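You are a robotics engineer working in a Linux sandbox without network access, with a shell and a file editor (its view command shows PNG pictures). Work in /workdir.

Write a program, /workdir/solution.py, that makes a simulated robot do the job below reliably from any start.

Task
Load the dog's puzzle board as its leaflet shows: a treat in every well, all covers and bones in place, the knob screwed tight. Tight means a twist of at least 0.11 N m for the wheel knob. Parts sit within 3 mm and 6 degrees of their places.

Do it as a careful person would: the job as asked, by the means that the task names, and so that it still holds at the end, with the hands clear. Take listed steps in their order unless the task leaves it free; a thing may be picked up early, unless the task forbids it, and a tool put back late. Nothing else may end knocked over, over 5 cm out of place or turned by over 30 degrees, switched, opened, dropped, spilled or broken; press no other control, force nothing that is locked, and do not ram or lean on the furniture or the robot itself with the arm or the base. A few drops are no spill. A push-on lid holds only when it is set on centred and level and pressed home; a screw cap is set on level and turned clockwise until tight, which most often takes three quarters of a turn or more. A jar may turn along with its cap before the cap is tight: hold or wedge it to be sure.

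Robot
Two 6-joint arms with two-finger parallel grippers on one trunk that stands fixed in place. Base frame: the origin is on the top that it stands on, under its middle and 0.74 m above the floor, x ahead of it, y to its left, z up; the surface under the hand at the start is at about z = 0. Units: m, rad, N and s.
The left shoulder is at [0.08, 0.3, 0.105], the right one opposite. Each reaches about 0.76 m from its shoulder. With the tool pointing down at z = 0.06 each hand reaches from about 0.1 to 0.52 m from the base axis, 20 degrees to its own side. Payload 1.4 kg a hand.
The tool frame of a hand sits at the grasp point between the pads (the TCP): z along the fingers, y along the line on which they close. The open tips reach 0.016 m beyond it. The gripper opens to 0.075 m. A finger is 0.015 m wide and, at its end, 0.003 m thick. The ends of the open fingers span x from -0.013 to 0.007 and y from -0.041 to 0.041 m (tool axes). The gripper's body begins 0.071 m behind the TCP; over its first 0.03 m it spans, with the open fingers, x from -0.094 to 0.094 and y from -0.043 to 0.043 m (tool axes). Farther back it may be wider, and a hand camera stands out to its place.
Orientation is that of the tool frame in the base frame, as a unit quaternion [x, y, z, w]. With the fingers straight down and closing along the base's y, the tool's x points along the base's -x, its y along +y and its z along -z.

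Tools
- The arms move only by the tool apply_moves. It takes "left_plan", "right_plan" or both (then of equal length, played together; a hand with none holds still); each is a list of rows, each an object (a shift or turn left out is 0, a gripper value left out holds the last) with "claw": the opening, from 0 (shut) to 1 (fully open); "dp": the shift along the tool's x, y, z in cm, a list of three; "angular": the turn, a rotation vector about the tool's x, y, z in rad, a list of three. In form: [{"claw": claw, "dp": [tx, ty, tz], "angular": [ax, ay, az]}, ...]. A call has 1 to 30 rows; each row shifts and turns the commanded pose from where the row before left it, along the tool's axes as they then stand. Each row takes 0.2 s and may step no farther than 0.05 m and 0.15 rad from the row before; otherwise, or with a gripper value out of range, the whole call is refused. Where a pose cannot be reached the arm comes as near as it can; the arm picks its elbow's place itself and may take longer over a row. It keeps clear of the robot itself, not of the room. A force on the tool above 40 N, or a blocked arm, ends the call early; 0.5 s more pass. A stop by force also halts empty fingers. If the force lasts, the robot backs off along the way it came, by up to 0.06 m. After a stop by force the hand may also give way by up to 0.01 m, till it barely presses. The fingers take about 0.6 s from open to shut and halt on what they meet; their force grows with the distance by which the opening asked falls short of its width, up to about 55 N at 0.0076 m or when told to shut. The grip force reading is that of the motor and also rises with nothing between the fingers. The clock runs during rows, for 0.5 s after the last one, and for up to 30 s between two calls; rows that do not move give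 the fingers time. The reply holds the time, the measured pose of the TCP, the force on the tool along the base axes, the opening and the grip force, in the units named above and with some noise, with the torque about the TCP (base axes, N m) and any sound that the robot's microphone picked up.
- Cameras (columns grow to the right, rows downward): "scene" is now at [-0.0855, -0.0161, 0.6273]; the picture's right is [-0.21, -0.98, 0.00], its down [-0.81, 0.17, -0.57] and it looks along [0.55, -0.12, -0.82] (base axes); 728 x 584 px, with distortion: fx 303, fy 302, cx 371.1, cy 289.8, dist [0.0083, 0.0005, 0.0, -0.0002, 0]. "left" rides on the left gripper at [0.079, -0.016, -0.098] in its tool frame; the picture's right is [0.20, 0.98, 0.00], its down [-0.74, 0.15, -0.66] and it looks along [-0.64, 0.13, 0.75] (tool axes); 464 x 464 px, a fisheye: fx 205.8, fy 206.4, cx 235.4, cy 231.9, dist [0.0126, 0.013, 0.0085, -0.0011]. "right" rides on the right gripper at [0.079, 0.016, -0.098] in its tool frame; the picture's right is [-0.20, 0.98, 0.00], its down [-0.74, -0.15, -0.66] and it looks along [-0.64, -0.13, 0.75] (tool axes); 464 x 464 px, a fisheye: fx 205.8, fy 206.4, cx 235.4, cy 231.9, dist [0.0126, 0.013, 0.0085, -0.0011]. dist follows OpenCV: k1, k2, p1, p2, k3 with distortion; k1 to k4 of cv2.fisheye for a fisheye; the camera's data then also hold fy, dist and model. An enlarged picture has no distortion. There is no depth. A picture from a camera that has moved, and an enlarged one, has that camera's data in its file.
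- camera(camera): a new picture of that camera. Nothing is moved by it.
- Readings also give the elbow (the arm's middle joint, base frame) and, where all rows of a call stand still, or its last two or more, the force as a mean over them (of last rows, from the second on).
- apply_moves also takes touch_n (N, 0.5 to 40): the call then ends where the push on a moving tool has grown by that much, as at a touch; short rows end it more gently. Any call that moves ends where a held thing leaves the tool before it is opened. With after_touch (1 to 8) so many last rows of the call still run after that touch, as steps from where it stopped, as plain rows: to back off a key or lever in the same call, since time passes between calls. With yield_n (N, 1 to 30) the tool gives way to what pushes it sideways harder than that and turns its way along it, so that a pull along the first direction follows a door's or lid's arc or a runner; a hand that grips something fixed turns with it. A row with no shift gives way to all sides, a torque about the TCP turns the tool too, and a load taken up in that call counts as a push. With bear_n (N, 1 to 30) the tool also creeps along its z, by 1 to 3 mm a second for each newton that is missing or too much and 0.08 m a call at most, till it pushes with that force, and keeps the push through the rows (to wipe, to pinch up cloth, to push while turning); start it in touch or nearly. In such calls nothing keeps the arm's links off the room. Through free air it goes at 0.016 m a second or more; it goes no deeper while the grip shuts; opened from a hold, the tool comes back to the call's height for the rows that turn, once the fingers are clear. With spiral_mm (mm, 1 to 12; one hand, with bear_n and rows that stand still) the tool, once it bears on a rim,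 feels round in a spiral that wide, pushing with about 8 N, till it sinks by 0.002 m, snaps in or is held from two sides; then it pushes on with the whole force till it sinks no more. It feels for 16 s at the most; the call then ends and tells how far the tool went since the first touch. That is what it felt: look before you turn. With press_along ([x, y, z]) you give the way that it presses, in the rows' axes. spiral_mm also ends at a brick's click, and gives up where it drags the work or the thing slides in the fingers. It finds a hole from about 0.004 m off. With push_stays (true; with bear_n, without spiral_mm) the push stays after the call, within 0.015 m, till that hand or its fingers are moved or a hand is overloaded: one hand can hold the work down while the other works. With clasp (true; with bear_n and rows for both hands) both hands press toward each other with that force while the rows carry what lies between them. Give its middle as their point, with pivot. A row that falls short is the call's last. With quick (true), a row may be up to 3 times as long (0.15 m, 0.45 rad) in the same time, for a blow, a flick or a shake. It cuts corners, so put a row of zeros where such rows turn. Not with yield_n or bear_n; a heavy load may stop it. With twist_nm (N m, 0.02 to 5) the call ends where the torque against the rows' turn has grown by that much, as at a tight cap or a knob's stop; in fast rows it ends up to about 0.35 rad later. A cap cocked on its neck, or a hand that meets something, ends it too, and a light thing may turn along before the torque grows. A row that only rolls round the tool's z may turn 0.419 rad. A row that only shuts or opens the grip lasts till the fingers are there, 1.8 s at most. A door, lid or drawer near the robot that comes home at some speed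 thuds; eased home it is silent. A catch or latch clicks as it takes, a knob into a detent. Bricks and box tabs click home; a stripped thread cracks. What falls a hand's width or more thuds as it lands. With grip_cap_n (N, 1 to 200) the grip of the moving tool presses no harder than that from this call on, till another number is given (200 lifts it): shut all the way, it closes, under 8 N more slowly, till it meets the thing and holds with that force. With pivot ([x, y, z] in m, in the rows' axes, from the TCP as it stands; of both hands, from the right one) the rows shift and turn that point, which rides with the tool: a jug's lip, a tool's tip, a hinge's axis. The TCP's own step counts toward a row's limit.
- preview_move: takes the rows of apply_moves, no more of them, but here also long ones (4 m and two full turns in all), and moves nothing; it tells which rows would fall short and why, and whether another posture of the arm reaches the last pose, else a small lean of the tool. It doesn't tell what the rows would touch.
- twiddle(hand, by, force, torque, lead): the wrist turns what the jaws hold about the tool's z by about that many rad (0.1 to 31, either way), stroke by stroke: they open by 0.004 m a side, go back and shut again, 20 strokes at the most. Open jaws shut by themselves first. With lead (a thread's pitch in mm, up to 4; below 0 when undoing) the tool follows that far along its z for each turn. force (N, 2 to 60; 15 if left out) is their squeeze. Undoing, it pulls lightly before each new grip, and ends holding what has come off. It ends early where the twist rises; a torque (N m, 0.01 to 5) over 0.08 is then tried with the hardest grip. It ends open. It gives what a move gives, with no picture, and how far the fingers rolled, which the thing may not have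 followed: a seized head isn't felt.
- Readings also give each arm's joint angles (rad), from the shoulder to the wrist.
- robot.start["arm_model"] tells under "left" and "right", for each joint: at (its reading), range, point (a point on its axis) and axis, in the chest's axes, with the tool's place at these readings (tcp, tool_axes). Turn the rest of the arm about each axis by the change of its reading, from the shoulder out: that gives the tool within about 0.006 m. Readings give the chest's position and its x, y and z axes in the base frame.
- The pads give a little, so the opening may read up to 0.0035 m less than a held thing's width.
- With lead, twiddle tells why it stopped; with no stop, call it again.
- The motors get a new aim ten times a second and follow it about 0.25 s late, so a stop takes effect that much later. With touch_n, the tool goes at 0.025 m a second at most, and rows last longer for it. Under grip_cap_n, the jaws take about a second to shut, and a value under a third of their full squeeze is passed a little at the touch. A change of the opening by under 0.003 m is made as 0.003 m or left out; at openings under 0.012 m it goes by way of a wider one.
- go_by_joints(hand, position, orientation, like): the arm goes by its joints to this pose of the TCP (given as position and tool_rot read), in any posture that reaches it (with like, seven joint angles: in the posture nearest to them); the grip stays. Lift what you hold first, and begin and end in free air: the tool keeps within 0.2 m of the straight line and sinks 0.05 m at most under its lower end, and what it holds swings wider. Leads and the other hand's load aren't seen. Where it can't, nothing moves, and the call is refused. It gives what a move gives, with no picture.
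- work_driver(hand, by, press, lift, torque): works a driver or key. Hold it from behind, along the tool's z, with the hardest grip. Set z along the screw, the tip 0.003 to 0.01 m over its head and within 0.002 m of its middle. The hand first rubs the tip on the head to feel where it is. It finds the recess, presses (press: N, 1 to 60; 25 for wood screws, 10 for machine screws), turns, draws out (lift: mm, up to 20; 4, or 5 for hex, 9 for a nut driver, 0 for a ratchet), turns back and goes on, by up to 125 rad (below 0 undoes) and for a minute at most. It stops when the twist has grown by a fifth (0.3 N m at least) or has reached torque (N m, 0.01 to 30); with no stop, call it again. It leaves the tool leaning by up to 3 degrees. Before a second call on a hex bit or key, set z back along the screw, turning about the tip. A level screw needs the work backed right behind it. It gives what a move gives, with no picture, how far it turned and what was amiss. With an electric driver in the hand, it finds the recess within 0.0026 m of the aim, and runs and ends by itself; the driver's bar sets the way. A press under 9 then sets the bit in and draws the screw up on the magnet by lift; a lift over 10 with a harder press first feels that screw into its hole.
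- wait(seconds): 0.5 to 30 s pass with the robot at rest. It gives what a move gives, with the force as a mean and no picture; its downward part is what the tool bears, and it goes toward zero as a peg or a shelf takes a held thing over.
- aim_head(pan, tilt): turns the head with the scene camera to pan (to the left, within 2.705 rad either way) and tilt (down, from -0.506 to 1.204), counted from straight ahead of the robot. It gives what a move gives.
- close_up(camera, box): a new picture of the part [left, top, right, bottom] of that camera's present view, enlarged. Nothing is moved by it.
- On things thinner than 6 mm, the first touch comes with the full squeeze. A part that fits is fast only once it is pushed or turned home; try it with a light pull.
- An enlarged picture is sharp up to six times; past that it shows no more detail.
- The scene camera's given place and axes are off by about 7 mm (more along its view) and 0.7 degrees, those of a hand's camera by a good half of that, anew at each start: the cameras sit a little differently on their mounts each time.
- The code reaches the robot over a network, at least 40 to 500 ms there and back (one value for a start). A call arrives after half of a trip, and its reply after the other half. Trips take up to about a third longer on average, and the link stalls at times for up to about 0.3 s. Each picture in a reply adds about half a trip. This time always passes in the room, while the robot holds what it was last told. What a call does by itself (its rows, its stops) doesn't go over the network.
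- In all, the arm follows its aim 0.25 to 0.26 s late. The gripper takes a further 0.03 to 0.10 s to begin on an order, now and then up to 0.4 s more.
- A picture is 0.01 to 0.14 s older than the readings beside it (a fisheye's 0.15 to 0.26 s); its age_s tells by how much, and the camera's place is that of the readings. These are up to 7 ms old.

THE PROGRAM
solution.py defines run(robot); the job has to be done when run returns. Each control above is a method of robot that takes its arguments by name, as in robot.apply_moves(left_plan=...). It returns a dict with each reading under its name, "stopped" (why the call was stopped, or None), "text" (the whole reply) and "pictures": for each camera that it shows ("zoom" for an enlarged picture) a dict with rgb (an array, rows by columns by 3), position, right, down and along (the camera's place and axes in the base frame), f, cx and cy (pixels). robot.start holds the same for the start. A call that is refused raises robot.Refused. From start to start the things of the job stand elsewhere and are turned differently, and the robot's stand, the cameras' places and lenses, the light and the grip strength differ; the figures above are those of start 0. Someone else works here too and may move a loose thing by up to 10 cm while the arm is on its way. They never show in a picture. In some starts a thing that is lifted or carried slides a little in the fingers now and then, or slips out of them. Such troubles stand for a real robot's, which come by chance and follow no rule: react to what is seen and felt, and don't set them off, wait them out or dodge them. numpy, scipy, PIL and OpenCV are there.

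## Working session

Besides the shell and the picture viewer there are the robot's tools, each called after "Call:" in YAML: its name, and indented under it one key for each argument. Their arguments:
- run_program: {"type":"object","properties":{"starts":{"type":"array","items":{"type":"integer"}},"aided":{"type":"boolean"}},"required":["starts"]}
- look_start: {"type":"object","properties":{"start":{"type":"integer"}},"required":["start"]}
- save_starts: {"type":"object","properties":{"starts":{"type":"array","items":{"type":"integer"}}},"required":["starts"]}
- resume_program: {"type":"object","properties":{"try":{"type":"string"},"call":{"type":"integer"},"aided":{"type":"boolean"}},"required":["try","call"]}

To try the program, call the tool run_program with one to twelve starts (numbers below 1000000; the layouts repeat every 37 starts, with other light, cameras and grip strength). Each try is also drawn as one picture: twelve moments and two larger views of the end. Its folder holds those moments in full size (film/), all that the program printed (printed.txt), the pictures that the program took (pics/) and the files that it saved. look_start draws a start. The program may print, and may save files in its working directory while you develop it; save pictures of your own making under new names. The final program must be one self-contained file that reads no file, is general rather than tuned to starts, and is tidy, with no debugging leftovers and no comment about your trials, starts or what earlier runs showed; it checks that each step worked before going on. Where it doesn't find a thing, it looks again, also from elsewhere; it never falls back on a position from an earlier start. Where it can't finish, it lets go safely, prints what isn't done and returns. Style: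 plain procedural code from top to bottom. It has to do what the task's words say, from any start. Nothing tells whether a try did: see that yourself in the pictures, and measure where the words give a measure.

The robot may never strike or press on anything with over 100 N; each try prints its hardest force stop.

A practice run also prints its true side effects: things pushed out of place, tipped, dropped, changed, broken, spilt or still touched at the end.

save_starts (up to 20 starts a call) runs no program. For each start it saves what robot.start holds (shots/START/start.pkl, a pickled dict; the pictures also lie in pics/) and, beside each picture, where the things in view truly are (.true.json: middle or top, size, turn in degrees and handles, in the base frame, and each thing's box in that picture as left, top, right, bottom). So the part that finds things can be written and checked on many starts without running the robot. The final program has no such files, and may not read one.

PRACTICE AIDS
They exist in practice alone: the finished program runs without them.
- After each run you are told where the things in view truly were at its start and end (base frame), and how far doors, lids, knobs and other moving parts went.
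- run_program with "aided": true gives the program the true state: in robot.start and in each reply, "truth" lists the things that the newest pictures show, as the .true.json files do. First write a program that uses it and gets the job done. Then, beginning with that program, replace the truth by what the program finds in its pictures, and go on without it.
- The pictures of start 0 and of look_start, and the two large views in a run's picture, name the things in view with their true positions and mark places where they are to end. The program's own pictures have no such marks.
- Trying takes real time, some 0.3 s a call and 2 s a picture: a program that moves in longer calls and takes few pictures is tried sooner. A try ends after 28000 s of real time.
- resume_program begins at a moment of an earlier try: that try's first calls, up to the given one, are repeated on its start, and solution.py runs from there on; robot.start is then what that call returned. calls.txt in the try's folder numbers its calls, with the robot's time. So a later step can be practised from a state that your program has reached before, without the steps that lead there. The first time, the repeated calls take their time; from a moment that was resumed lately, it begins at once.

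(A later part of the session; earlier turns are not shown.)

```bash
cd /workdir && cat src/a_base.py src/c_motion.py
```

```text
"""Loads the dog's puzzle board in the leaflet's order: treats, wheel, knob, cups, sliders, bones.

The head camera finds the board and the parts. Each arm learns the error of its own readings
by looking at the board. Every part is measured with the hand camera before it is gripped,
again in the fingers above its place, and once more after it has been let go.

Poses are 4 x 4 matrices, lengths are in m. The board's frame lies in the middle of its top,
x from the wheel to the sliders, y the way the sliders are pushed. A part's frame lies in the
middle of its underside.
"""
from contextlib import suppress

import cv2
import numpy as np
from scipy import ndimage
from scipy.optimize import least_squares
from scipy.spatial.transform import Rotation
import os, pickle, time  #DBG

MM = 0.001
DEG = np.pi / 180
HANDS = ('left', 'right')
SIDE = {'left': 1.0, 'right': -1.0}

# The board and the tray.
BOARD_HALF = np.array([165, 85]) * MM
BOARD_TOP = 33 * MM
POST = np.array([-92, 0]) * MM
POST_TOP = 34 * MM
RECESS = 7 * MM
RAIL_TOP = 3.4 * MM
WELL_RADIUS = 15 * MM
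SPOKES = np.array([90, 210, 330]) * DEG
WHEEL_WELLS = [POST + 38 * MM * np.array([np.cos(a), np.sin(a)]) for a in SPOKES]
SEATS = [np.array([8, y]) * MM for y in (42, -42)]
TRACKS = [68 * MM, 126 * MM]
SLIDER_WELLS = [np.array([x, 26 * MM]) for x in TRACKS]
WELLS = [(well, 14 * MM) for well in WHEEL_WELLS] + [(well, 21 * MM) for well in SEATS + SLIDER_WELLS]
TRACK_MOUTH = -27 * MM
TRACK_END = 26.5 * MM
KNOB_ON = 30.5 * MM
KNOB_HOME = 23 * MM
THREAD_PITCH = 1.25 * MM
TIGHT = 0.2
RIB_RADIUS = 47 * MM
RIB_WIDTH = 6 * MM
TRAY_HALF = np.array([100, 95]) * MM
TRAY_FLOOR = 4 * MM
TRAY_RIM = 10 * MM

# The parts. radius and height bound a part, and rough is how far its outline may stray. width is what
# the fingers hold, tip how far above its underside their ends then lie, and force their squeeze.
# period is the turn that leaves it the same (0: round).
PARTS = {
    'treat': dict(count=7, radius=11 * MM, height=12 * MM, rough=0.5 * MM, width=21.5 * MM, tip=4.5 * MM, force=6, period=0),
    'wheel': dict(count=1, radius=62 * MM, height=22 * MM, rough=0.3 * MM, width=26 * MM, tip=9 * MM, force=25, period=2 * np.pi),
    'knob': dict(count=1, radius=16 * MM, height=21 * MM, rough=0.5 * MM, width=31 * MM, tip=4 * MM, force=20, period=0),
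    'cup': dict(count=2, radius=22 * MM, height=41 * MM, rough=0.2 * MM, width=40 * MM, tip=18 * MM, force=12, period=0),
    'slider': dict(count=2, radius=30 * MM, height=27 * MM, rough=0.25 * MM, width=16 * MM, tip=14 * MM, force=20, period=np.pi),
    'bone': dict(count=2, radius=28 * MM, height=22 * MM, rough=0.25 * MM, width=50 * MM, tip=11.5 * MM, force=20, period=np.pi),
}
SORTS = tuple(PARTS)

# How a part may lie when it has fallen over: turned about its z and then tipped about y by these degrees.
# It is pinched across y at this point of its own frame, where it has this width, in mm.
FALLS = {
    'treat on its side': (0, 90, (0, 0, 7), 21.5),
    'knob on its side': (0, 90, (0, 0, 8), 31),
    'knob on its head': (0, 180, (0, 0, 7), 31),
    'cup on its side': (0, 98, (0, 0, 19), 41),
    'cup on its head': (0, 180, (0, 0, 8), 43),
    'slider on its side': (0, 121, (0, 0, 3), 45.5),
    'slider on its end': (90, 127, (0, 0, 3), 40),
    'bone on its side': (0, 90, (0, 0, 11), 50),
    'bone on its end': (90, 90, (0, 14, 11), 39),
}

# The share of a part's outline that has to fit a picture, that leaves little doubt, and that can't be bettered.
GOOD_FIT = 0.5
CLOSE_FIT = 0.7
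FULL_FIT = 0.85

# The arms.
FOOT = {hand: np.array([0.06, 0.3 * SIDE[hand], 0.105]) for hand in HANDS}
JOINT_LOW = np.array([-2.5, -1.535, 0.55, -1.535, -1.535, -2.059])
JOINT_HIGH = np.array([2.5, 2.059, 3.054, 1.535, 1.535, 2.059])
PARKED = np.array([0.0, -0.6, 1.3, 1.0, 0.0, 0.0])
RAISED = np.array([0.0, 0.0, 1.3, 1.4, 0.0, 0.0])
DRAWN_IN = np.array([0.0, 1.7, 1.44])
WRIST_TO_TCP = np.array([44, 0, 166.3]) * MM
FINGER_END = 16 * MM
FULL_OPENING = 75 * MM

# A finger's sections in mm: z, from x, to x, thickness.
FINGER = ((16, -7, 6, 3), (8, -13, 7, 4), (0, -19, 7, 5), (-10, -26, 8, 6), (-20, -33, 8, 8), (-45, -52, 8, 18))

# The balls that the robot keeps off its own body, in mm: x, y, z in the tool's frame, and radius.
HAND_BALLS = np.array([(x, side * y, z, radius) for side in (-1, 1) for x, y, z, radius in (
    (-6, 38, -8, 26), (-48, 43, -35, 22), (-79, 52, -73, 25), (-79, 0, -73, 25), (0, 60, -62, 18),
    (86, 12, -121, 25), (-42, 0, -165, 38), (-52, 53, -235, 43))])

# The head's pan and tilt, tried in turn until the board is seen.
HEAD_AIMS = ((0.0, 1.0), (0.0, 0.88), (0.2, 1.0), (-0.2, 1.0), (0.0, 1.15), (0.45, 0.9), (-0.45, 0.9))

# The part of the table that is searched and mapped.
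MAP_X, MAP_Y, MAP_CELL = (0.0, 0.75), (-0.8, 0.8), 5 * MM


class Unfinished(Exception):
    """The job can't be taken any further."""


def log(*words):  #DBG
    with open('log.txt', 'a') as f, np.printoptions(suppress=True, linewidth=250):  #DBG
        print(*[np.round(w, 2) if isinstance(w, (np.ndarray, float)) else w for w in words], file=f)  #DBG
def keep(S, tag, pic, **more):  #DBG
    raw = dict(pic['raw']); raw['rgb'] = cv2.imencode('.jpg', raw['rgb'], [cv2.IMWRITE_JPEG_QUALITY, 97, cv2.IMWRITE_JPEG_SAMPLING_FACTOR, cv2.IMWRITE_JPEG_SAMPLING_FACTOR_444])[1]  #DBG
    with open('kept.pkl', 'ab') as f: pickle.dump(dict(tag=tag, raw=raw, gains=pic['gains'], pose=pic['pose'], board_pose=pic.get('board_pose'), near_fingers=pic.get('near_fingers'), hand=pic.get('hand'), opening=pic.get('opening'), tool=pic.get('tool'), n=pic['n'], time=S['now']['time_s'], **more), f)  #DBG
    log('        [', tag, pic['n'], ']') if tag in ('held', 'check', 'near', 'spot') and more.get('fit', 1) < 0.65 else None  #DBG
def versus(S, kind, T):  #DBG
    things = [t for t in S['now'].get('truth', []) if t['name'].endswith(kind.split()[0])]  #DBG
    if not things: return np.r_[T[:3, 3] / MM, yaw_of(T) / DEG].round(1)  #DBG
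    t = min(things, key=lambda t: distance(T[:2, 3], t['centre']))  #DBG
    z = BOARD_TOP if kind == 'board' else t['foot_top_z'][0]  #DBG
    return 'vs ' + str(np.r_[(T[:3, 3] - [*t['centre'][:2], z]) / MM, wrap(yaw_of(T) - t['yaw'] * DEG, PARTS.get(kind, {'period': 2 * np.pi})['period']) / DEG].round(1).tolist())  #DBG
def resumed(S):  #DBG
    import zlib, base64; old = pickle.loads(zlib.decompress(base64.b64decode(RESUME))); old.pop('places', None); S.update(old)  #DBG
    for part in S['parts']:  #DBG
        if part['place']: part['place'] = next(p for p in S['places'] if p['name'] == part['place']['name'])  #DBG
        if part['place'] and part['kind'] == 'knob': S['tight'] = True  #DBG
RESUME = None  #DBG
def checkpoint(S, name):  #DBG
    n = S['calls'] + S['pics'] + 1; log(name, 'time', S['now']['time_s'], 'call', n)  #DBG
    state = {k: v for k, v in S.items() if k not in ('robot', 'now', 'lenses')}  #DBG
    state['now'] = {k: v for k, v in S['now'].items() if k != 'pictures'}  #DBG
    state['lenses'] = {k: {**v, 'rgb': np.broadcast_to(np.uint8(0), v['rgb'].shape)} for k, v in S['lenses'].items()}  #DBG
    import zlib; os.makedirs('states', exist_ok=True); open(f'states/{n}', 'wb').write(zlib.compress(pickle.dumps(state)))  #DBG
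#DBG
#DBG
# ---------------------------------------------------------------- geometry

def rx(a):
    c, s = np.cos(a), np.sin(a)
    return np.array([[1, 0, 0], [0, c, -s], [0, s, c]])


def ry(a):
    c, s = np.cos(a), np.sin(a)
    return np.array([[c, 0, s], [0, 1, 0], [-s, 0, c]])


def rz(a):
    c, s = np.cos(a), np.sin(a)
    return np.array([[c, -s, 0], [s, c, 0], [0, 0, 1]])


def pose(rotation, position):
    T = np.eye(4)
    T[:3, :3] = rotation
    T[:3, 3] = position
    return T


def shift(x, y, z):
    return pose(np.eye(3), [x, y, z])


def raised(T, height):
    return shift(0, 0, height) @ T


def upright(xy, z, yaw=0.0):
    return pose(rz(yaw), [xy[0], xy[1], z])


def turned(T, angle):
    return T @ upright((0, 0), 0, angle)


def inv(T):
    return pose(T[:3, :3].T, -T[:3, :3].T @ T[:3, 3])


def apply(T, points):
    return points @ T[:3, :3].T + T[:3, 3]


def spread_out(poses, points):
    """The same points at each of many poses."""
    return points @ np.swapaxes(poses[:, :3, :3], 1, 2) + poses[:, None, :3, 3]


def local(T, xy):
    """Level places in the frame of an upright pose."""
    return (xy - T[:2, 3]) @ T[:2, :2]


def twist(v):
    """The pose of a shift v[:3] and a rotation vector v[3:]."""
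    return pose(cv2.Rodrigues(np.array(v[3:], float))[0], v[:3])


def untwist(T):
    return np.r_[T[:3, 3], Rotation.from_matrix(T[:3, :3]).as_rotvec()]


def yaw_of(T):
    return np.arctan2(T[1, 0] - T[0, 1], T[0, 0] + T[1, 1])


def lean_of(T):
    return np.arccos(np.clip(T[2, 2], -1, 1))


def wrap(angle, period=2 * np.pi):
    return (angle + period / 2) % period - period / 2 if period else 0.0


def apart(A, B):
    """The level distance between two poses."""
    return float(np.hypot(*(A[:2, 3] - B[:2, 3])))


def distance(xy, centre):
    return np.hypot(xy[..., 0] - centre[0], xy[..., 1] - centre[1])


def ramp(value, zero, one):
    return np.clip((value - zero) / (one - zero), 0, 1)


def ring(radius, z=0.0, centre=(0.0, 0.0), count=48):
    a = np.arange(count) * 2 * np.pi / count
    return np.c_[centre[0] + radius * np.cos(a), centre[1] + radius * np.sin(a), np.full(count, z)]


def box(x, y, z):
    return np.array([[a, b, c] for a in x for b in y for c in z], float)


# ---------------------------------------------------------------- arm model

def links(hand, q, flaws=np.zeros(7)):
    """The joints as (point, axis) and the tool's pose. flaws: small tilts and link length errors."""
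    R = rx(flaws[0]) @ ry(flaws[1]) @ rz(q[0])
    p = FOOT[hand] + R @ [0.02, 0, 0]
    joints = [(FOOT[hand], R[:, 2]), (p, R[:, 1])]
    R = R @ rx(flaws[2]) @ ry(q[1])
    p = p + R @ [0, 0, 0.264 + flaws[3]]
    joints.append((p, R[:, 1]))
    R = R @ rx(flaws[4]) @ ry(q[2])
    p = p + R @ [-0.06, 0, 0.245 + flaws[5]]
    joints.append((p, R[:, 1]))
    R = R @ ry(q[3])
    p = p + R @ [0, 0, 0.074]
    joints.append((p, R[:, 0]))
    R = R @ rx(q[4]) @ ry(flaws[6]) @ rz(q[5])
    joints.append((p, R[:, 2]))
    return joints, pose(R, p + R @ WRIST_TO_TCP)


def forward(hand, q):
    return links(hand, q)[1]


def backward(hand, T):
    """The joint angles of one or many tool poses, elbow up; out of reach gives a straight elbow."""
    R = T[..., :3, :3]
    x, y, z = np.moveaxis(T[..., :3, 3] - R @ WRIST_TO_TCP - FOOT[hand], -1, 0)
    swing = np.arctan2(y, x)
    c, s = np.cos(swing), np.sin(swing)
    beside = c[..., None] * R[..., 1, :] - s[..., None] * R[..., 0, :]
    pitch = np.arctan2(c * R[..., 0, 2] + s * R[..., 1, 2], R[..., 2, 2]) % (2 * np.pi)
    r = np.hypot(x, y) - 0.02 - 0.074 * np.sin(pitch)
    z = z - 0.074 * np.cos(pitch)
    upper, fore = 0.264, np.hypot(0.06, 0.245)
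    bend = np.arccos(np.clip((r * r + z * z - upper ** 2 - fore ** 2) / (2 * upper * fore), -1, 1))
    shoulder = np.arctan2(r, z) - np.arctan2(fore * np.sin(bend), upper + fore * np.cos(bend))
    elbow = bend + np.arctan2(0.06, 0.245)
    return np.stack([swing, shoulder, elbow, pitch - shoulder - elbow,
                     -np.arcsin(np.clip(beside[..., 2], -1, 1)), np.arctan2(beside[..., 0], beside[..., 1])], -1)


def joint_room(q):
    """How far the tightest joint is from its end."""
    return np.minimum(q - JOINT_LOW, JOINT_HIGH - q).min(-1)


# An arm's errors: 6 joint offsets, 4 joint compliances, 7 flaws, 6 for the camera's mount.
ERRORS_MEAN = np.r_[np.zeros(6), np.array([0.02, 0.09, 0.7, 0.7]) * DEG, 0, -0.012, np.zeros(11)]
ERRORS_SPREAD = np.r_[np.array([1.5, 1.0, 1.0, 3, 3, 3]) * DEG, np.array([0.03, 0.06, 0.25, 0.2]) * DEG,
                      0.005, 0.007, 0.004, 0.001, 0.003, 0.0015, 0.003, [0.005] * 3, [0.5 * DEG] * 3]


def loads(hand, q):
    """The torque of the arm's weight on the four joints that bend under it."""
    joints, tool = links(hand, q)
    p = [point for point, _ in joints]
    masses = np.array([1.2, 1.0, 0.85, 0.7])
    centres = np.array([(p[1] + p[2]) / 2, (p[2] + p[3]) / 2, 0.25 * p[3] + 0.75 * p[4],
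                        apply(tool, np.array([-0.03, 0, -0.09]))])
    torques = []
    for k, (point, axis) in enumerate(joints[1:5]):
        arm = masses[k:] @ (centres[k:] - point)
        torques.append(9.8 * (arm[0] * axis[1] - arm[1] * axis[0]))
    return np.array(torques)


def true_tool(hand, errors, q, load=None):
    """Where the tool truly is when the joints read q."""
    bent = q + errors[:6]
    bent[1:5] += errors[6:10] * (loads(hand, q) if load is None else load)
    return links(hand, bent, errors[10:17])[1]


def mount(hand, errors):
    """The hand camera's pose in the tool's frame."""
    s = SIDE[hand]
    along, right = np.array([-0.6427, 0.1336 * s, 0.7544]), np.array([0.2029 * s, 0.9792, 0])
    axes = Rotation.from_matrix(np.c_[right, np.cross(along, right), along]).as_matrix()
    return pose(axes, [0.0785, -0.016 * s, -0.098]) @ twist(errors[17:])


def joints_for(S, hand, T, rounds=3):
    """The joint readings at which the tool truly has the pose T."""
    errors = S['errors'][hand]
    wanted = backward(hand, T)
    q = wanted - errors[:6]
    for _ in range(rounds):
        if q[2] < JOINT_LOW[2] - 0.15:
            break
        q = q + wanted - backward(hand, true_tool(hand, errors, q))
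    return q


# ---------------------------------------------------------------- what is in the way

def finger(side, opening):
    """Points on a finger in the tool's frame."""
    return np.array([(x, side * (opening / MM / 2 + y), z) for z, x_from, x_to, thick in FINGER
                     for x in np.linspace(x_from, x_to, 4) for y in (0, thick)]) * MM


def hand_points(hand, opening):
    """Points on the hand in the tool's frame, and the extra room that each has to stand for."""
    fingers = np.vstack([finger(side, opening) for side in (-1, 1)])
    body = np.vstack([box(np.linspace(-94, 10, 6), np.linspace(-43, 43, 5), [-71]), box([-94], (-43, 43), [-105]),
                      box((40, 62, 79, 95), np.array([-17, 0, 17]) - 16 * SIDE[hand], (-76, -115)),
                      box((-84, -4), (-40, 40), (-166, -240))]) * MM
    return np.vstack([fingers, body]), np.r_[np.zeros(len(fingers)), np.full(len(body), 12 * MM)]


def envelope(kind, T, margin):
    """Points round a part at the pose T."""
    shape = PARTS[kind]
    return apply(T, np.vstack([ring(shape['radius'] + margin, z, count=12) for z in (0, shape['height'])]))


def ground(S, xy, margin=0.0):
    """The height of table, tray and board at places in the base frame."""
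    height = np.maximum(BOARD_TOP + relief(local(S['board'], xy), margin), 0)
    beyond = (abs(local(S['tray'], xy)) - TRAY_HALF).max(-1) - margin
    return np.maximum(height, np.where(beyond > 0, 0, np.where(beyond > -12 * MM - 2 * margin, TRAY_RIM, TRAY_FLOOR)))


def skyline(S, xy, margin, skip=None):
    """The height of all known things but the part skip, each taken as wider by margin."""
    height = ground(S, xy, margin)
    for part in S['parts']:
        if part is not skip:
            shape = PARTS[part['kind']]
            T = part['pose']
            off = distance(xy, T[:2, 3]) - margin
            steps = [(shape['radius'], shape['height'])]
            if part['kind'] in ('wheel', 'slider'):
                steps = [(shape['radius'], 9 * MM), (shape['width'] / 2, shape['height'])]
            for radius, top in steps:
                height = np.where(off < radius, np.maximum(height, T[2, 3] + top), height)
    return height


def intrusion(S, hand, points):
    """For each set of points, how deep it reaches over other people's things or into the robot's own room."""
    xy, z = points[..., :2], points[..., 2]
    cells = (xy - [MAP_X[0], MAP_Y[0]]) / MAP_CELL
    strange = sample(S['clutter'], cells[..., ::-1]) + 15 * MM
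    other = FOOT['left' if hand == 'right' else 'right']
    parked = 0.075 - np.hypot(np.maximum(xy[..., 0] - np.where(z > 0.3, 0.28, other[0]), 0), xy[..., 1] - other[1])
    own = 0.065 - distance(xy, FOOT[hand])
    mast = 0.05 - np.hypot(xy[..., 0] - 0.01 + 0.2 * z, xy[..., 1])
    return np.maximum(np.max([strange, 3 * parked, 3 * own, 3 * mast], 0).max(-1), 0)


def wall_gap(S, hand, q, points):
    """For each posture, with its points on the hand, how far hand and elbow stay from the table's two ends."""
    elbow = 0.02 + 0.264 * np.sin(q[:, 1]) - 0.06 * np.maximum(np.cos(q[:, 1] + q[:, 2]), 0) - 0.045
    corners = FOOT[hand][1] + (elbow * np.sin(q[:, 0]))[:, None] + np.cos(q[:, :1]) * [-0.045, 0.045]
    y = np.hstack([corners, points[..., 1]])
    return np.minimum(y - S['walls'][0], S['walls'][1] - y).min(1)


def body_gap(hand, q):
    """For each set of joint readings, how far the hand stays from the mast and from each arm's foot and upper arm."""
    upper, fore, wrist = (Rotation.from_euler('ZY', np.c_[q[:, 0], pitch]) for pitch in np.cumsum(q[:, 1:4], 1).T)
    outward = np.c_[np.cos(q[:, 0]), np.sin(q[:, 0]), np.zeros(len(q))]
    shoulder = FOOT[hand] + 0.02 * outward
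    elbow = shoulder + upper.apply([0, 0, 0.264])
    centre = elbow + fore.apply([-0.06, 0, 0.245]) + wrist.apply([0, 0, 0.074])
    axes = (wrist * Rotation.from_euler('XZ', q[:, 4:])).as_matrix()
    balls = centre[:, None] + (HAND_BALLS[:, :3] * MM + WRIST_TO_TCP) @ np.swapaxes(axes, 1, 2)
    other = FOOT[hand] * [1, -1, 1]
    rods = [(np.array([0.035, 0, 0]), np.array([-0.175, 0, 0.5]), 0.022),
            (FOOT[hand] - [0.032, 0, 0.105], FOOT[hand] - [0, 0, 0.038] - 0.068 * outward, 0.107),
            (shoulder, elbow, 0.036),
            (other - [0.032, 0, 0.105], other - [0.068, 0, 0.038], 0.107),
            (other + [0.02, 0, 0], other + [-0.13, 0, 0.22], 0.036)]
    gaps = []
    for a, b, radius in rods:
        toward, along = balls - a[..., None, :], (b - a)[..., None, :]
        share = np.clip((toward * along).sum(-1) / (along * along).sum(-1), 0, 1)
        gaps.append(np.linalg.norm(toward - share[..., None] * along, axis=-1) - radius - HAND_BALLS[:, 3] * MM)
    return np.min(gaps, (0, 2))


def strain(S, hand, tools, opening, rise, skip=None, caution=1.0):
    """How awkward each of many tool poses is, with a lift by rise; inf where it can't be had.

    Poses like those at which the hand has failed before count as more awkward."""
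    offsets = S['errors'][hand][:6]
    q = backward(hand, tools)
    room = np.minimum(joint_room(q - offsets), joint_room(backward(hand, raised(tools, rise)) - offsets))
    able = room > 0.06 * caution
    cost = np.where(able, 8 * np.maximum(0.2 - room, 0), np.inf)
    if able.any():
        points, extra = hand_points(hand, opening)
        points = spread_out(tools[able], points)
        for margin, price in ((1.5 * MM * caution, 5), (4 * MM, 0.7), (9 * MM, 0.5)):
            gap = (points[..., 2] - skyline(S, points[..., :2], margin + extra, skip) - extra / 2).min(1)
            cost[able] += price * np.clip((2 * MM - gap) / (2 * MM), 0, 1 if price < 1 else 5)
            if price > 1 and caution == 1:
                cost[able] += np.where(gap < 0.5 * MM, np.inf, 0)
        depth = intrusion(S, hand, points)
        gap = wall_gap(S, hand, q[able], points)
        cost[able] += np.where((depth > 0.06) | (gap < 8 * MM * caution), np.inf,
                               depth / (6 * MM) + 3 * ramp(gap, 0.03, 0))
        cost[able] += 16 * ramp(body_gap(hand, q[able] - offsets), 22 * MM, -18 * MM) ** 2
    for T in S['shunned'][hand]:
        unlike = np.sum((tools - T)[:, :3] ** 2 * [8, 8, 8, 1600], (1, 2))
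        cost += 5 * np.exp(-unlike)
    return cost


# ---------------------------------------------------------------- moving an arm

def order(S, control, **arguments):
    """Gives the robot an order and keeps its readings. Tells whether it ran to its end."""
    S['now'] = getattr(S['robot'], control)(**arguments)
    if S['now']['stopped']: log('   STOPPED', control, S['now']['time_s'], S['now']['stopped'])  #DBG
    if 'sound' in S['now']['text'] or 'heard' in S['now']['text']: log('   TEXT', [l for l in S['now']['text'].split('\n') if 'sound' in l or 'heard' in l])  #DBG
    if 'out of reach' in S['now']['text']: log('   SHORT', S['now']['time_s'], len(arguments.get('left_plan', arguments.get('right_plan', []))), [l for l in S['now']['text'].split('\n') if 'out of reach' in l])  #DBG
    S['calls'] = S.get('calls', 0) + 1  #DBG
    w = [(t['yaw'], t['centre']) for t in S['now'].get('truth', []) if t['name'] == 'puzzle wheel']  #DBG
    if w and w[0][1][2] > 0.04 and w[0][1][2] < 0.046 and S['tight'] and w != S.get('w'): log('   WHEEL', S['now']['time_s'], S['calls'] + S['pics'], w); S['w'] = w  #DBG
    return not S['now']['stopped']


def reading(S, hand):
    return pose(Rotation.from_quat(S['now'][hand + '_tool_rot']).as_matrix(), S['now'][hand + '_position'])


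def joints_now(S, hand):
    return backward(hand, reading(S, hand))


def tool_now(S, hand):
    return true_tool(hand, S['errors'][hand], joints_now(S, hand))


def jaws(S, hand, opening, force=200):
    """Opens or shuts the fingers and gives the width at which they stand."""
    rows = [{'claw': float(np.clip(opening / FULL_OPENING, 0, 1))}, {'dp': [0, 0, 0]}]
    order(S, 'apply_moves', grip_cap_n=force, **{hand + '_plan': rows})
    return S['now'][hand + '_grip_width']


def unjam(S, hand):
    """Takes the arm a little up by its joints: with one of them pushed past its end it follows no rows."""
    T = forward(hand, above(S, hand, tool_now(S, hand), 5 * MM))
    log('   UNJAM', hand, joints_now(S, hand))  #DBG
    with suppress(S['robot'].Refused):
        order(S, 'go_by_joints', hand=hand, position=T[:3, 3].tolist(), like=list(S['now'][hand + '_joint angles']),
              orientation=Rotation.from_matrix(T[:3, :3]).as_quat().tolist())


def follow(S, hand, path, opening=None, aim=None, **options):
    """Takes the arm through a list of joint readings, a row for each, and lets it come to rest.

    aim is the posture that the arm was last told to take, if something has kept it from there."""
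    poses = [reading(S, hand) if aim is None else forward(hand, aim)] + [forward(hand, q) for q in path]
    rows = []
    for before, after in zip(poses, poses[1:]):
        step = untwist(inv(before) @ after)
        pieces = int(max(np.linalg.norm(step[:3]) / 0.048, np.linalg.norm(step[3:]) / 0.145)) + 1
        for k in range(pieces):
            turned = twist(step * k / pieces)[:3, :3]
            rows.append({'dp': (100 * step[:3] @ turned / pieces).tolist(), 'angular': (step[3:] / pieces).tolist()})
    rows += [{'dp': [0, 0, 0]}, {'dp': [0, 0, 0]}]
    if opening is not None:
        rows[0]['claw'] = float(min(opening / FULL_OPENING, 1))
    for k in range(0, len(rows), 30):
        ran = order(S, 'apply_moves', **{hand + '_plan': rows[k:k + 30]}, **options)
        if not ran or 'out of reach' in S['now']['text']:
            if joint_room(joints_now(S, hand)) < 0:
                unjam(S, hand)
                return False
            return ran
    return True


def lines(S, hand, corners, pace):
    """Joint readings, pace apart, that take the tool in straight lines through a list of poses."""
    path = []
    for start, end in zip([tool_now(S, hand)] + corners, corners):
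        step = untwist(inv(start) @ end)
        count = int(max(np.linalg.norm(step[:3]) / pace, np.linalg.norm(step[3:]) / 0.1)) + 1
        path += [joints_for(S, hand, start @ twist(step * (k + 1) / count)) for k in range(count)]
    return list(np.clip(path, JOINT_LOW, JOINT_HIGH))


def straight(S, hand, T, pace=10 * MM, **options):
    return follow(S, hand, lines(S, hand, [T], pace), **options)


def press(S, hand, corners, pace=2.5 * MM):
    """Aims the tool at poses that it may be kept from, if the joints allow them, then eases off where it has got to."""
    path = lines(S, hand, corners, pace)
    if min(joint_room(joints_for(S, hand, T)) for T in corners) < -0.01: log('   NO PRESS', [joint_room(joints_for(S, hand, T)) for T in corners])  #DBG
    if all(joint_room(joints_for(S, hand, T)) > -0.01 for T in corners) and follow(S, hand, path):
        log('      pressed', (tool_now(S, hand)[:3, 3] - corners[-1][:3, 3]) / MM, S['now'][hand + '_contact_force'])  #DBG
        follow(S, hand, [joints_now(S, hand)], aim=path[-1])


def settle(S, hand, T, within=0.7 * MM, tries=4):
    """Moves the tool to the pose T and takes out what the joints' friction leaves. Tells whether the way was free."""
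    lead = np.zeros(3)
    for _ in range(tries):
        if not straight(S, hand, T):
            return False
        now = tool_now(S, hand)
        log('      settle', (now[:3, 3] - T[:3, 3]) / MM, untwist(inv(T) @ now)[3:] / DEG)  #DBG
        if apart(now, T) < within and abs(now[2, 3] - T[2, 3]) < max(within, 1 * MM):
            break
        lead += T[:3, 3] - now[:3, 3]
        if np.linalg.norm(lead) > 11 * MM:
            log('   BLOCKED', lead / MM, S['now'][hand + '_contact_force'], body_gap(hand, joints_now(S, hand)[None]) / MM)  #DBG
            S['shunned'][hand].append(T)
            follow(S, hand, [joints_now(S, hand)], aim=joints_for(S, hand, shift(*lead) @ now))
            return False
    return True


def through(hand, corners):
    """Joint readings, a row apart, that lead gently from each of a list of postures to the next."""
    path = []
    for a, b in zip(corners, corners[1:]):
        poses = [forward(hand, q) for q in np.linspace(a, b, 5)]
        steps = np.array([untwist(inv(A) @ B) for A, B in zip(poses, poses[1:])])
        count = int(5 * max(np.linalg.norm(steps[:, :3], axis=1).max() / 0.045,
                            np.linalg.norm(steps[:, 3:], axis=1).max() / 0.14)) + 1
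        t = np.arange(1, count + 1) / count
        path += [a + (b - a) * share for share in t - 0.04 * np.sin(2 * np.pi * t)]
    return path


def above(S, hand, T, height):
    """The joint readings that put the tool that high over the pose T, leaning outward where they must."""
    T = raised(T, height)
    outward = np.arctan2(*(T[1::-1, 3] - FOOT[hand][1::-1]))
    postures = []
    for lean in np.arange(0, 40, 3) * DEG:
        R = rz(outward) @ ry(-lean) @ rz(-outward) @ T[:3, :3]
        postures.append(joints_for(S, hand, pose(R, T[:3, 3])))
        if joint_room(postures[-1]) > 0.03:
            break
    return np.clip(max(postures, key=joint_room), JOINT_LOW + 0.02, JOINT_HIGH - 0.02)


def lifted(S, hand, q, height):
    """The posture q with the tool brought up to at least that height."""
    T = true_tool(hand, S['errors'][hand], q)
    return q if T[2, 3] >= height else above(S, hand, T, height - T[2, 3])


def travel(S, hand, goal, opening=None):
    """Takes the arm to the joint readings goal, as low as is safe for the hand and what it holds."""
    if S['out'] not in (None, hand):
        park(S, S['out'])
    S['out'] = hand
    part = S['held']
    points, extra = hand_points(hand, opening or S['now'][hand + '_grip_width'])
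    if part:
        rim = envelope(part['kind'], inv(part['grip']), 0)
        points, extra = np.vstack([points, rim]), np.r_[extra, np.full(len(rim), 10 * MM)]
    start = joints_now(S, hand)
    best = (np.inf, None)
    for drawn_in in (0.0, 0.5, 1.0):
        for height in np.arange(0.06, 0.2, 0.015):
            a, b = lifted(S, hand, start, height), lifted(S, hand, goal, height)
            inner = [np.r_[q[0], q[1:4] + drawn_in * (DRAWN_IN - q[1:4]), q[4:]] for q in (a, b)]
            corners = [start]
            for q in (a, *inner, b, goal):
                if abs(q - corners[-1]).max() > 1e-6:
                    corners.append(q)
            postures = np.vstack([np.linspace(p, q, int(abs(q - p).max() / 0.08) + 2)
                                  for p, q in zip(corners, corners[1:] or corners)])
            swept = spread_out(np.array([true_tool(hand, S['errors'][hand], q, np.full(4, 1.0)) for q in postures]), points)
            gap = swept[..., 2] - np.maximum(skyline(S, swept[..., :2], 12 * MM + extra, part), PARTS['cup']['height'])
            shortfall = np.maximum(18 * MM - gap.min(1), 0) + intrusion(S, hand, swept)
            shortfall += 3 * np.maximum(20 * MM - wall_gap(S, hand, postures, swept), 0)
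            shortfall += np.maximum(5 * MM - body_gap(hand, postures), 0)
            unavoidable = np.maximum(shortfall[0] - 5 * MM * np.arange(len(postures)),
                                     shortfall[-1] - 5 * MM * np.arange(len(postures))[::-1])
            risk = np.maximum(shortfall - np.maximum(unavoidable, 0), 0).max()
            cost = risk + 0.02 * height + 0.004 * drawn_in
            if cost < best[0]:
                best = (cost, corners, risk, height, drawn_in)
            if risk == 0:
                break
        if best[2] == 0:
            break
    log('    travel', hand, 'risk', best[2] / MM, 'height', best[3], 'in', best[4])  #DBG
    done = follow(S, hand, through(hand, best[1]), opening)
    log('      miss', (reading(S, hand)[:3, 3] - forward(hand, goal)[:3, 3]) / MM, (joints_now(S, hand) - goal) / DEG)  #DBG
    return done


def park(S, hand):
    """Draws the arm up, out of the other arm's way and out of the head camera's view."""
    for inward in np.array([70, 35, 0]) * DEG:
        if abs(joints_now(S, hand) - PARKED).max() < 0.08:
            break
        if -SIDE[hand] * joints_now(S, hand)[0] > inward + 5 * DEG:
            travel(S, hand, np.r_[-SIDE[hand] * inward, DRAWN_IN, 0, 0])
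        start = joints_now(S, hand)
        follow(S, hand, through(hand, [start, lifted(S, hand, start, 0.14), np.r_[start[0], RAISED[1:]], RAISED, PARKED]))
    S['out'] = None
```

```bash
cd /workdir && cat src/d_look.py
```

```text
# ---------------------------------------------------------------- looking

def photograph(S, camera, points=None):
    """A camera's picture or, with points, an enlarged one that just holds them."""
    robot = S['robot']
    eye, fingers = S.get('head'), []
    if camera in HANDS:
        tool = tool_now(S, camera)
        eye = tool @ mount(camera, S['errors'][camera])
        leeway = box((-3, 3), (-3, 3), (-3, 3))[:, None] * MM
        fingers = [apply(tool, (finger(side, S['now'][camera + '_grip_width']) + leeway).reshape(-1, 3))
                   for side in (-1, 1)]
    if points is None:
        raw = robot.camera(camera=camera)['pictures'][camera]
    else:
        lens = S['lenses'][camera]
        size = np.array(lens['rgb'].shape[1::-1])
        uv = project(lens, apply(inv(eye), points))
        half = np.clip((np.ptp(uv, axis=0) / size).max(), 0.14, 0.7) * size / 2
        middle = np.clip((uv.max(0) + uv.min(0)) / 2, half, size - half)
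        raw = robot.close_up(camera=camera, box=[int(v) for v in (*(middle - half), *(middle + half))])['pictures']['zoom']
    pic = develop(raw, S['gains'][camera], eye, fingers)
    if fingers: pic.update(hand=camera, opening=S['now'][camera + '_grip_width'], tool=tool)  #DBG
    S['pics'] = S.get('pics', 0) + 1; pic['n'] = S['pics']  #DBG
    if S['board'] is not None:
        pic['board_pose'] = S['board']
        pic['uncovered'] = 1 - shadow(pic, fingers + [apply(part['pose'], solid) for part in S['parts']
                                                      for solid in SOLIDS[part['kind']]])
    return pic


def slab(T, half, low, high):
    return apply(T, box((-half[0], half[0]), (-half[1], half[1]), (low, high)))


def move_board(S, T):
    """Notes where the board now lies, and with it all that is in place on it."""
    S['board'] = upright(T[:2, 3], BOARD_TOP, yaw_of(T))
    for part in S['parts']:
        if part['place']:
            part['pose'] = S['board'] @ part['place']['rest']


def best_alignment(pic, guesses, spread, reaches):
    """Of some guesses at the board's pose in the camera, the one that fits best once refined, and how well."""
    best = (None, 0.0)
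    for guess in guesses:
        T, fitting, wanted = align([pic], board_edges, guess, guess, spread, np.eye(4), reaches)
        if fitting / max(wanted, 150) > best[1]:
            best = (T, fitting / max(wanted, 150))
    return best


def board_from_head(S):
    """The board's pose in the head camera's frame, or None."""
    pic = photograph(S, 'scene')
    spots = [spot_slab(pic, 2 * colour(pic, 'board') - colour(pic, 'wood'), BOARD_HALF, BOARD_TOP)]
    for spot in spots + ([S['board']] if S['board'] is not None else []):
        zoom = photograph(S, 'scene', slab(spot, BOARD_HALF + 0.025, -BOARD_TOP, POST_TOP))
        zoom.pop('uncovered', None)
        rough = [inv(zoom['pose']) @ turned(spot, turn + askew) for turn in (0, np.pi) for askew in (-3 * DEG, 0, 3 * DEG)]
        guesses = [guess for T in rough for guess in board_guesses(zoom, T, 1.5 * DEG, 0.25 * DEG)[:1]]
        T, fit = best_alignment(zoom, guesses, np.array([0.02, 0.02, 0.015, DEG, DEG, 5 * DEG]), (10, 6, 4, 3, 2, 2))
        log('  board from head', fit); keep(S, 'headboard', zoom, board=T)  #DBG
        if fit > 0.5:
            return T
    return None


def board_from_hand(S, pics, near):
    """The board's pose as a hand's pictures show it, truest at the pose near in its frame; or None."""
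    eye = pics[0]['pose']
    prior = inv(eye) @ S['board']
    spread = np.array([0.01, 0.01, 1.5 * MM, 0.3 * DEG, 0.3 * DEG, 3 * DEG])
    T, fitting, wanted = align(pics[:1], board_edges, prior, prior, spread, near, (7, 4, 2.5, 2))
    if fitting < max(0.7 * wanted, 40):
        other, fit = best_alignment(pics[0], board_guesses(pics[0], prior, 7 * DEG, DEG), 2 * spread, (10, 6, 4, 2.5))
        log('      board search', fitting, wanted, fit)  #DBG
        if fit > 1.15 * fitting / max(wanted, 150):
            T = other
    T, fitting, wanted = align(pics, board_edges, T, prior, spread, near, (3, 2, 2))
    log('      board', fitting, wanted, untwist(inv(prior @ near) @ T @ near) / np.repeat([MM, DEG], 3))  #DBG
    keep(S, 'handboard', pics[0], board=T)  #DBG
    if fitting < max(0.55 * wanted, 30):
        return None
    move_board(S, eye @ T)
    return eye @ T


def new_part(kind, T):
    return dict(kind=kind, pose=T, place=None, grip=None)


def identify(S, camera, sort, xy, z):
    """The part of a sort that a camera sees near xy at height z, upright, fallen over or askew; or None.

    To count as fallen it has to fit clearly better, unless it is known to lie so."""
    known = [part['kind'] for part in loose_ones(S, sort)
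             if distance(xy, part['pose'][:2, 3]) < 2 * PARTS[sort]['radius']]
    zoom = photograph(S, camera, np.vstack([envelope(kind, upright(xy, z), 12 * MM) for kind in [sort] + known]))
    poses, fits = {}, {}

    def merit(kind):
        return fits[kind] - 0.12 * (kind in FALLS and kind not in known)

    for kind in PARTS:
        if sort_of(kind) == sort and (sort == 'knob' or all(merit(other) < FULL_FIT for other in fits)):
            T, fit = fit_standing(zoom, kind, xy, z)
            poses[kind], fits[kind] = upright(T[:2, 3], T[2, 3], yaw_of(T)), fit
            log('    spot', kind, camera, xy / MM, z / MM, 'fit', fit, versus(S, kind, T)); keep(S, 'spot', zoom, kind=kind, T=T, fit=fit, xy=xy, z=z) if kind == sort or fit > 0.45 else None  #DBG
    if sort == 'knob':
        del fits['knob' if hollow(zoom, poses['knob on its head']) else 'knob on its head']
    best = max(fits, key=merit)
    uneven = z > TRAY_FLOOR or sort != 'treat' and ground(S, xy[None], PARTS[sort]['radius'])[0] > 0
    if uneven and fits[best] < FULL_FIT:
        kind, T, fit = fit_tumbled(zoom, sort, xy, z)
        log('    tumbled', kind, camera, fit, lean_of(T) / DEG, versus(S, kind, T)); keep(S, 'spot', zoom, kind=kind, T=T, fit=fit, xy=xy, z=z) if fit > 0.6 else None  #DBG
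        if fit > max(fits[best] + 0.15, CLOSE_FIT):
            return new_part(kind, T)
    return new_part(best, poses[best]) if merit(best) > GOOD_FIT else None


def loose_parts(S, camera, pic, sort, near, count, reach=None):
    """Up to count loose parts of a sort that a picture shows, within reach of the place near."""
    radius = PARTS[sort]['radius']
    xs, ys = (MAP_X, MAP_Y) if reach is None else [(at - reach - radius, at + reach + radius) for at in near]
    spots = []
    for level in (0.0, BOARD_TOP):
        for score, xy in spot_parts(pic, sort, level, xs, ys):
            on_board = (abs(local(S['board'], xy)) < BOARD_HALF).all()
            z = ground(S, xy[None], 0.5 * radius)[0]
            z = z if on_board or z <= TRAY_RIM else 0.0
            taken = any(part['place'] and part['kind'] == sort and distance(xy, part['pose'][:2, 3]) < 1.3 * radius
                        for part in S['parts'])
            if on_board == (level > 0) and not taken:
                on_tray = sort == 'treat' and (z > 0 or on_board)
                spots.append((score + 0.5 * on_tray - distance(xy, near) * (0.4 if reach is None else 6), xy, z))
    found = []
    for _, xy, z in sorted(spots, key=lambda spot: -spot[0])[:count + 4]:
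        if len(found) < count and all(distance(xy, other['pose'][:2, 3]) > radius for other in found):
            part = identify(S, camera, sort, xy, z)
            if part and not any(is_same(part, other) for other in found):
                found.append(part)
    return found


def is_same(part, other):
    """Whether two sightings are of one and the same part."""
    sort = sort_of(part['kind'])
    return sort_of(other['kind']) == sort and apart(part['pose'], other['pose']) < 1.4 * PARTS[sort]['radius']


def forget(S, part):
    """Strikes a part that isn't where it was from the list."""
    S['parts'] = [other for other in S['parts'] if other is not part]


def loose_ones(S, sort):
    return [part for part in S['parts'] if sort_of(part['kind']) == sort and not part['place']]


def missing(S, sort):
    """How many parts of a sort are not accounted for."""
    return max(PARTS[sort]['count'] - sum(sort_of(part['kind']) == sort for part in S['parts']), 0)


def map_clutter(S, pic):
    """Maps how deep each spot of the table lies inside anything that is no thing of the job."""
    known = [slab(S['board'], BOARD_HALF + 5 * MM, -BOARD_TOP, 0), slab(S['tray'], TRAY_HALF + 10 * MM, 0, TRAY_RIM)]
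    known += [envelope(part['kind'], part['pose'], 5 * MM) for part in S['parts']]
    bare, places = from_above(pic, np.maximum(colour(pic, 'table'), shadow(pic, known)), 0.0, MAP_CELL)
    strange = cv2.morphologyEx(np.uint8(bare < 0.5), cv2.MORPH_CLOSE, np.ones((3, 3)))
    strange = cv2.morphologyEx(strange, cv2.MORPH_OPEN, np.ones((3, 3))) > 0
    sideways = places[0, :, 1]
    open_top = sideways[(~strange)[(places[:, 0, 0] > 0.2) & (places[:, 0, 0] < 0.55)].mean(0) > 0.25]
    S['walls'] = (min(open_top.min(), -0.385), max(open_top.max(), 0.385))
    regions = ndimage.label(~strange)[0]
    strange |= np.bincount(regions.ravel())[regions] * MAP_CELL ** 2 < 0.03
    strange &= (places[..., 0] > 0.17) | (abs(places[..., 1]) > 0.38)
    S['clutter'] = (ndimage.distance_transform_edt(strange) - ndimage.distance_transform_edt(~strange)) * MAP_CELL
    log('  walls', S['walls']); keep(S, 'map', pic, clutter=S['clutter'], known=known)  #DBG


def survey(S, trusted=None):
    """Looks over the table with the head camera; the part trusted has just been seen from nearer."""
    if S['out']:
        park(S, S['out'])
    T = board_from_head(S)
    if T is None and S['board'] is None:
        raise Unfinished('the board was not found')
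    if T is not None:
        move_board(S, S['head'] @ T)
    pic = photograph(S, 'scene')
    S['tray'] = raised(spot_slab(pic, colour(pic, 'bone'), TRAY_HALF, TRAY_RIM), -TRAY_RIM)
    log('  survey board', versus(S, 'board', S['board']), 'tray', S['tray'][:2, 3] / MM, yaw_of(S['tray']) / DEG)  #DBG
    S['parts'] = [part for part in S['parts'] if part['place'] or part is S['held'] or part is trusted]
    for sort in SORTS:
        count = missing(S, sort)
        again = [part for part in loose_ones(S, sort) if part is trusted]
        if count:
            found = loose_parts(S, 'scene', pic, sort, S['board'][:2, 3], count + len(again))
            S['parts'] += [part for part in found if not any(is_same(part, other) for other in again)][:count]
    map_clutter(S, pic)
    log('  survey found', {kind: sum(p['kind'] == kind for p in S['parts']) for kind in PARTS if kind in SORTS or any(p['kind'] == kind for p in S['parts'])})  #DBG


def viewpoints(S, hand, points, count):
    """Safe and widely different postures in which the hand's camera has a good view of some points, the best first."""
    dice = S['dice']
    tools = np.array([pose(rz(yaw) @ ry(np.pi - 25 * DEG * tilt) @ rx(15 * DEG * side),
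                           [*(points.mean(0)[:2] + 0.3 * np.array([x, y])), 0.145 + 0.02 * z])
                      for yaw, (x, y, z, tilt, side) in zip(dice.uniform(-np.pi, np.pi, 4000),
                                                            dice.uniform(-1, 1, (4000, 5)))])
    tools = tools[joint_room(backward(hand, tools)) > 0.12]
    tools = tools[strain(S, hand, raised(tools, -0.04), FULL_OPENING, 0.04) < 1.2]
    seen = spread_out(np.linalg.inv(tools @ mount(hand, ERRORS_MEAN)), points)
    away = np.linalg.norm(seen, axis=2)
    clear = (seen[..., 2] > 0.6 * away) & (seen[..., 1] < 0.1 * away)
    view = (clear * ramp(away, 0.45, 0.25)).mean(1)
    postures = backward(hand, tools[np.argsort(-view)[:max(len(view) // 3, count)]])
    chosen = list(postures[:1])
    while 0 < len(chosen) < min(count, len(postures)):
        gaps = np.linalg.norm((postures[:, None] - np.array(chosen)) * [1.5, 1, 1, 1.5, 3, 0.7], axis=2).min(1)
        chosen.append(postures[gaps.argmax()])
    log('  viewpoints', hand, len(view), np.sort(view)[-1:])  #DBG
    return chosen


def view_from(S, hand, posture):
    """Takes an arm to a posture and gives its camera's picture."""
    travel(S, hand, np.clip(posture - S['errors'][hand][:6], JOINT_LOW, JOINT_HIGH), FULL_OPENING)
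    return photograph(S, hand)


def search(S, sort):
    """Looks for the missing parts of a sort with the hands all over the table, first behind the arms' feet."""
    for x, y, _ in box((0.14, 0.3, 0.46), (0.36, -0.36, 0, 0.18, -0.18, 0.54, -0.54), [0]):
        hand = 'left' if y > 0 else 'right'
        for posture in viewpoints(S, hand, ring(0.07, 0, (x, y)), 1) if missing(S, sort) else []:
            known = loose_ones(S, sort)
            found = loose_parts(S, hand, view_from(S, hand, posture), sort, (x, y), len(known) + 1, 0.13)
            log('   search', sort, hand, x, y, [part['pose'][:3, 3] / MM for part in found])  #DBG
            S['parts'] += [part for part in found if not any(is_same(part, other) for other in known)][:missing(S, sort)]


# ---------------------------------------------------------------- looking at a place

def same_way(kind, T, like):
    """The pose T of a part, turned by whole periods so as to lie nearest to the pose like."""
    return turned(T, wrap(yaw_of(T) - yaw_of(like), PARTS[kind]['period']) + yaw_of(like) - yaw_of(T))


def near(S, part, place):
    """Whether a part lies on a place of its kind, or on the way into it."""
    return (part['kind'] == place['kind'] and part['pose'][2, 3] > TRAY_RIM
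            and min(apart(part['pose'], S['board'] @ T) for T in place['way']) < PARTS[part['kind']]['radius'])


def filled(S, place):
    return any(part['place'] is place for part in S['parts'])


def sits(kind, T, rest):
    """Whether a part at the pose T lies as it does at the pose rest."""
    off = untwist(inv(rest) @ same_way(kind, T, rest))
    if kind == 'treat':
        return np.hypot(*off[:2]) < WELL_RADIUS - PARTS[kind]['radius'] + 1.5 * MM and off[2] < 4 * MM
    return np.hypot(*off[:2]) < 2.2 * MM and abs(off[2]) < 2.2 * MM and np.linalg.norm(off[3:]) < 4 * DEG


def lying(S, camera, place):
    """The pose, in the board's frame, of the part that a camera sees on a place or on the way into it; or None."""
    kind, rest = place['kind'], place['rest']
    zoom = photograph(S, camera, np.vstack([envelope(kind, S['board'] @ T, 10 * MM) for T in place['way']]))
    board = S['board'] if camera == 'scene' else board_from_hand(S, [photograph(S, camera), zoom], rest)
    if board is None:
        return None
    zoom['board_pose'] = board
    spread = np.array([5 * MM, 5 * MM, 0.3 * MM, 0.3 * DEG, 0.3 * DEG, 10 * DEG if PARTS[kind]['period'] else 0.01 * DEG])
    T, fit = fit_part(zoom, kind, [board @ rest], spread, slack=4 * MM)
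    neighbours = [apply(board @ part['place']['rest'], solid) for part in S['parts'] for solid in SOLIDS[part['kind']]
                  if part['place'] and part['place'] is not place and part['kind'] != 'treat']
    if kind in ('cup', 'slider') and covers(zoom, kind, board @ rest, neighbours):
        along = (inv(board @ rest) @ T)[1, 3] if kind == 'slider' and fit > CLOSE_FIT else 0.0
        log('     covers', fit, untwist(inv(board @ rest) @ T) / np.repeat([MM, DEG], 3))  #DBG
        T, fit = board @ rest @ shift(0, min(along, 0.0), 0), 1.0
    short_of = place['way'][::4] + [raised(place['release'], h) for h in np.linspace(0, place['lift'], 4)]
    T, fit = fit_askew(zoom, kind, [board @ guess for guess in short_of], T, fit)
    log('     check', camera, place['name'], fit, untwist(inv(board @ rest) @ T) / np.repeat([MM, DEG], 3), versus(S, kind, T)); keep(S, 'check', zoom, kind=kind, T=T, fit=fit, prior=board @ rest)  #DBG
    return inv(board) @ T if fit > GOOD_FIT else None


def inspect(S, camera, place):
    """Looks at a place and lists the part that lies there, as in place if it sits right. Gives that part, or None."""
    kind = place['kind']
    T = lying(S, camera, place)
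    S['parts'] = [part for part in S['parts'] if not near(S, part, place)]
    if T is None:
        return None
    part = new_part(kind, S['board'] @ T)
    S['parts'].append(part)
    if sits(kind, T, place['rest']) and (kind != 'knob' or S['tight']):
        part['place'] = place
    if not part['place']: log('   NOT SEATED', place['name'])  #DBG
    return part


def look_at(S, place):
    """Takes either hand over a place, turned a new way each time, and inspects it from there."""
    tools = (S['board'] @ raised(place['rest'], LOOK + RECESS) @ GRIPS[place['kind']]).reshape(-1, 4, 4)
    costs = np.array([strain(S, hand, tools, FULL_OPENING, 0) for hand in HANDS])
    costs += np.pi - np.arccos(tools[:, 2, 2]) + S['dice'].uniform(0, 0.5, costs.shape)
    side, k = np.unravel_index(costs.argmin(), costs.shape)
    if np.isfinite(costs[side, k]) and travel(S, HANDS[side], above(S, HANDS[side], tools[k], 0), FULL_OPENING):
        inspect(S, HANDS[side], place)


# ---------------------------------------------------------------- learning the arms' errors

def fit_errors(S, hands, views):
    """Finds the errors of these arms, and the board's place, that best explain the views."""
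    board = S['board']
    size = len(ERRORS_MEAN)

    def unpack(x):
        errors = {hand: ERRORS_MEAN + ERRORS_SPREAD * x[3 + k * size:3 + (k + 1) * size] for k, hand in enumerate(hands)}
        return errors, board @ upright(0.01 * x[:2], 0, DEG * x[2])

    def misfits(x):
        errors, placed = unpack(x)
        gaps = np.array([untwist(inv(placed @ eye) @ true_tool(hand, errors[hand], q, load) @ mount(hand, errors[hand]))
                         for hand, q, load, eye in views]) / np.repeat([0.5 * MM, 0.12 * DEG], 3)
        return gaps / (1 + (gaps ** 2).mean(1, keepdims=True) / 9) ** 0.25

    start = np.concatenate([np.zeros(3)] + [(S['errors'][hand] - ERRORS_MEAN) / ERRORS_SPREAD for hand in hands])
    x = least_squares(lambda x: np.r_[x, misfits(x).ravel()], start, method='lm', ftol=1e-3).x
    errors, placed = unpack(x)
    S['errors'].update(errors)
    move_board(S, placed)
    return np.sqrt((misfits(x) ** 2).mean(1))  #DBG


def board_views(S, hand):
    """Looks at the board from many postures, learning on the way. Stops early if it is missed twice running."""
    views, missed = [], 0
    for posture in viewpoints(S, hand, apply(S['board'], BOARD_POINTS[::5]), 14):
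        pic = view_from(S, hand, posture)
        guesses = board_guesses(pic, inv(pic['pose']) @ S['board'], (10 if len(views) < 3 else 5) * DEG, DEG)
        T, fit = best_alignment(pic, guesses, np.repeat([0.03, 5 * DEG], 3), (14, 10, 7, 5, 3, 2, 2))
        log('   view', hand, posture, 'fit', fit, T is not None and untwist(inv(S['board'] @ inv(T)) @ pic['pose']) / np.repeat([MM, DEG], 3)); keep(S, 'calib', pic, board=T)  #DBG
        missed = 0 if fit > 0.6 else missed + 1
        if not missed:
            q = joints_now(S, hand)
            views.append((hand, q, loads(hand, q), inv(T)))
            fit_errors(S, [hand], views)
        if len(views) == 10 or missed == 2:
            break
    park(S, hand)
    return views


def calibrate(S):
    """Learns each arm's errors from views of the board, and the head camera's from the board's place."""
    views = {}
    seen = board_from_head(S)
    for _ in range(7):
        hand = next(hand for hand in HANDS if hand not in views)
        S['errors'][hand] = ERRORS_MEAN.copy()
        views[hand] = board_views(S, hand)
        before, seen = seen, board_from_head(S)
        corners = [slab(T, BOARD_HALF, 0, 0)[:, :2] for T in (before, seen) if T is not None]
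        if len(corners) < 2 or abs(corners[0] - corners[1]).max() > 3 * MM:
            views = {}
            survey(S)
        elif len(views[hand]) < 6:
            del views[hand]
            move_board(S, S['head'] @ seen)
        elif len(views) == len(HANDS):
            fit_errors(S, HANDS, views['left'] + views['right'])
            log('  calibrated', versus(S, 'board', S['board'])); [log('   ', h, S['errors'][h][:6] / DEG, S['errors'][h][17:20] / MM) for h in HANDS]  #DBG
            S['head'] = S['board'] @ inv(seen)
            return
    raise Unfinished('the hand cameras could not measure the board')
```

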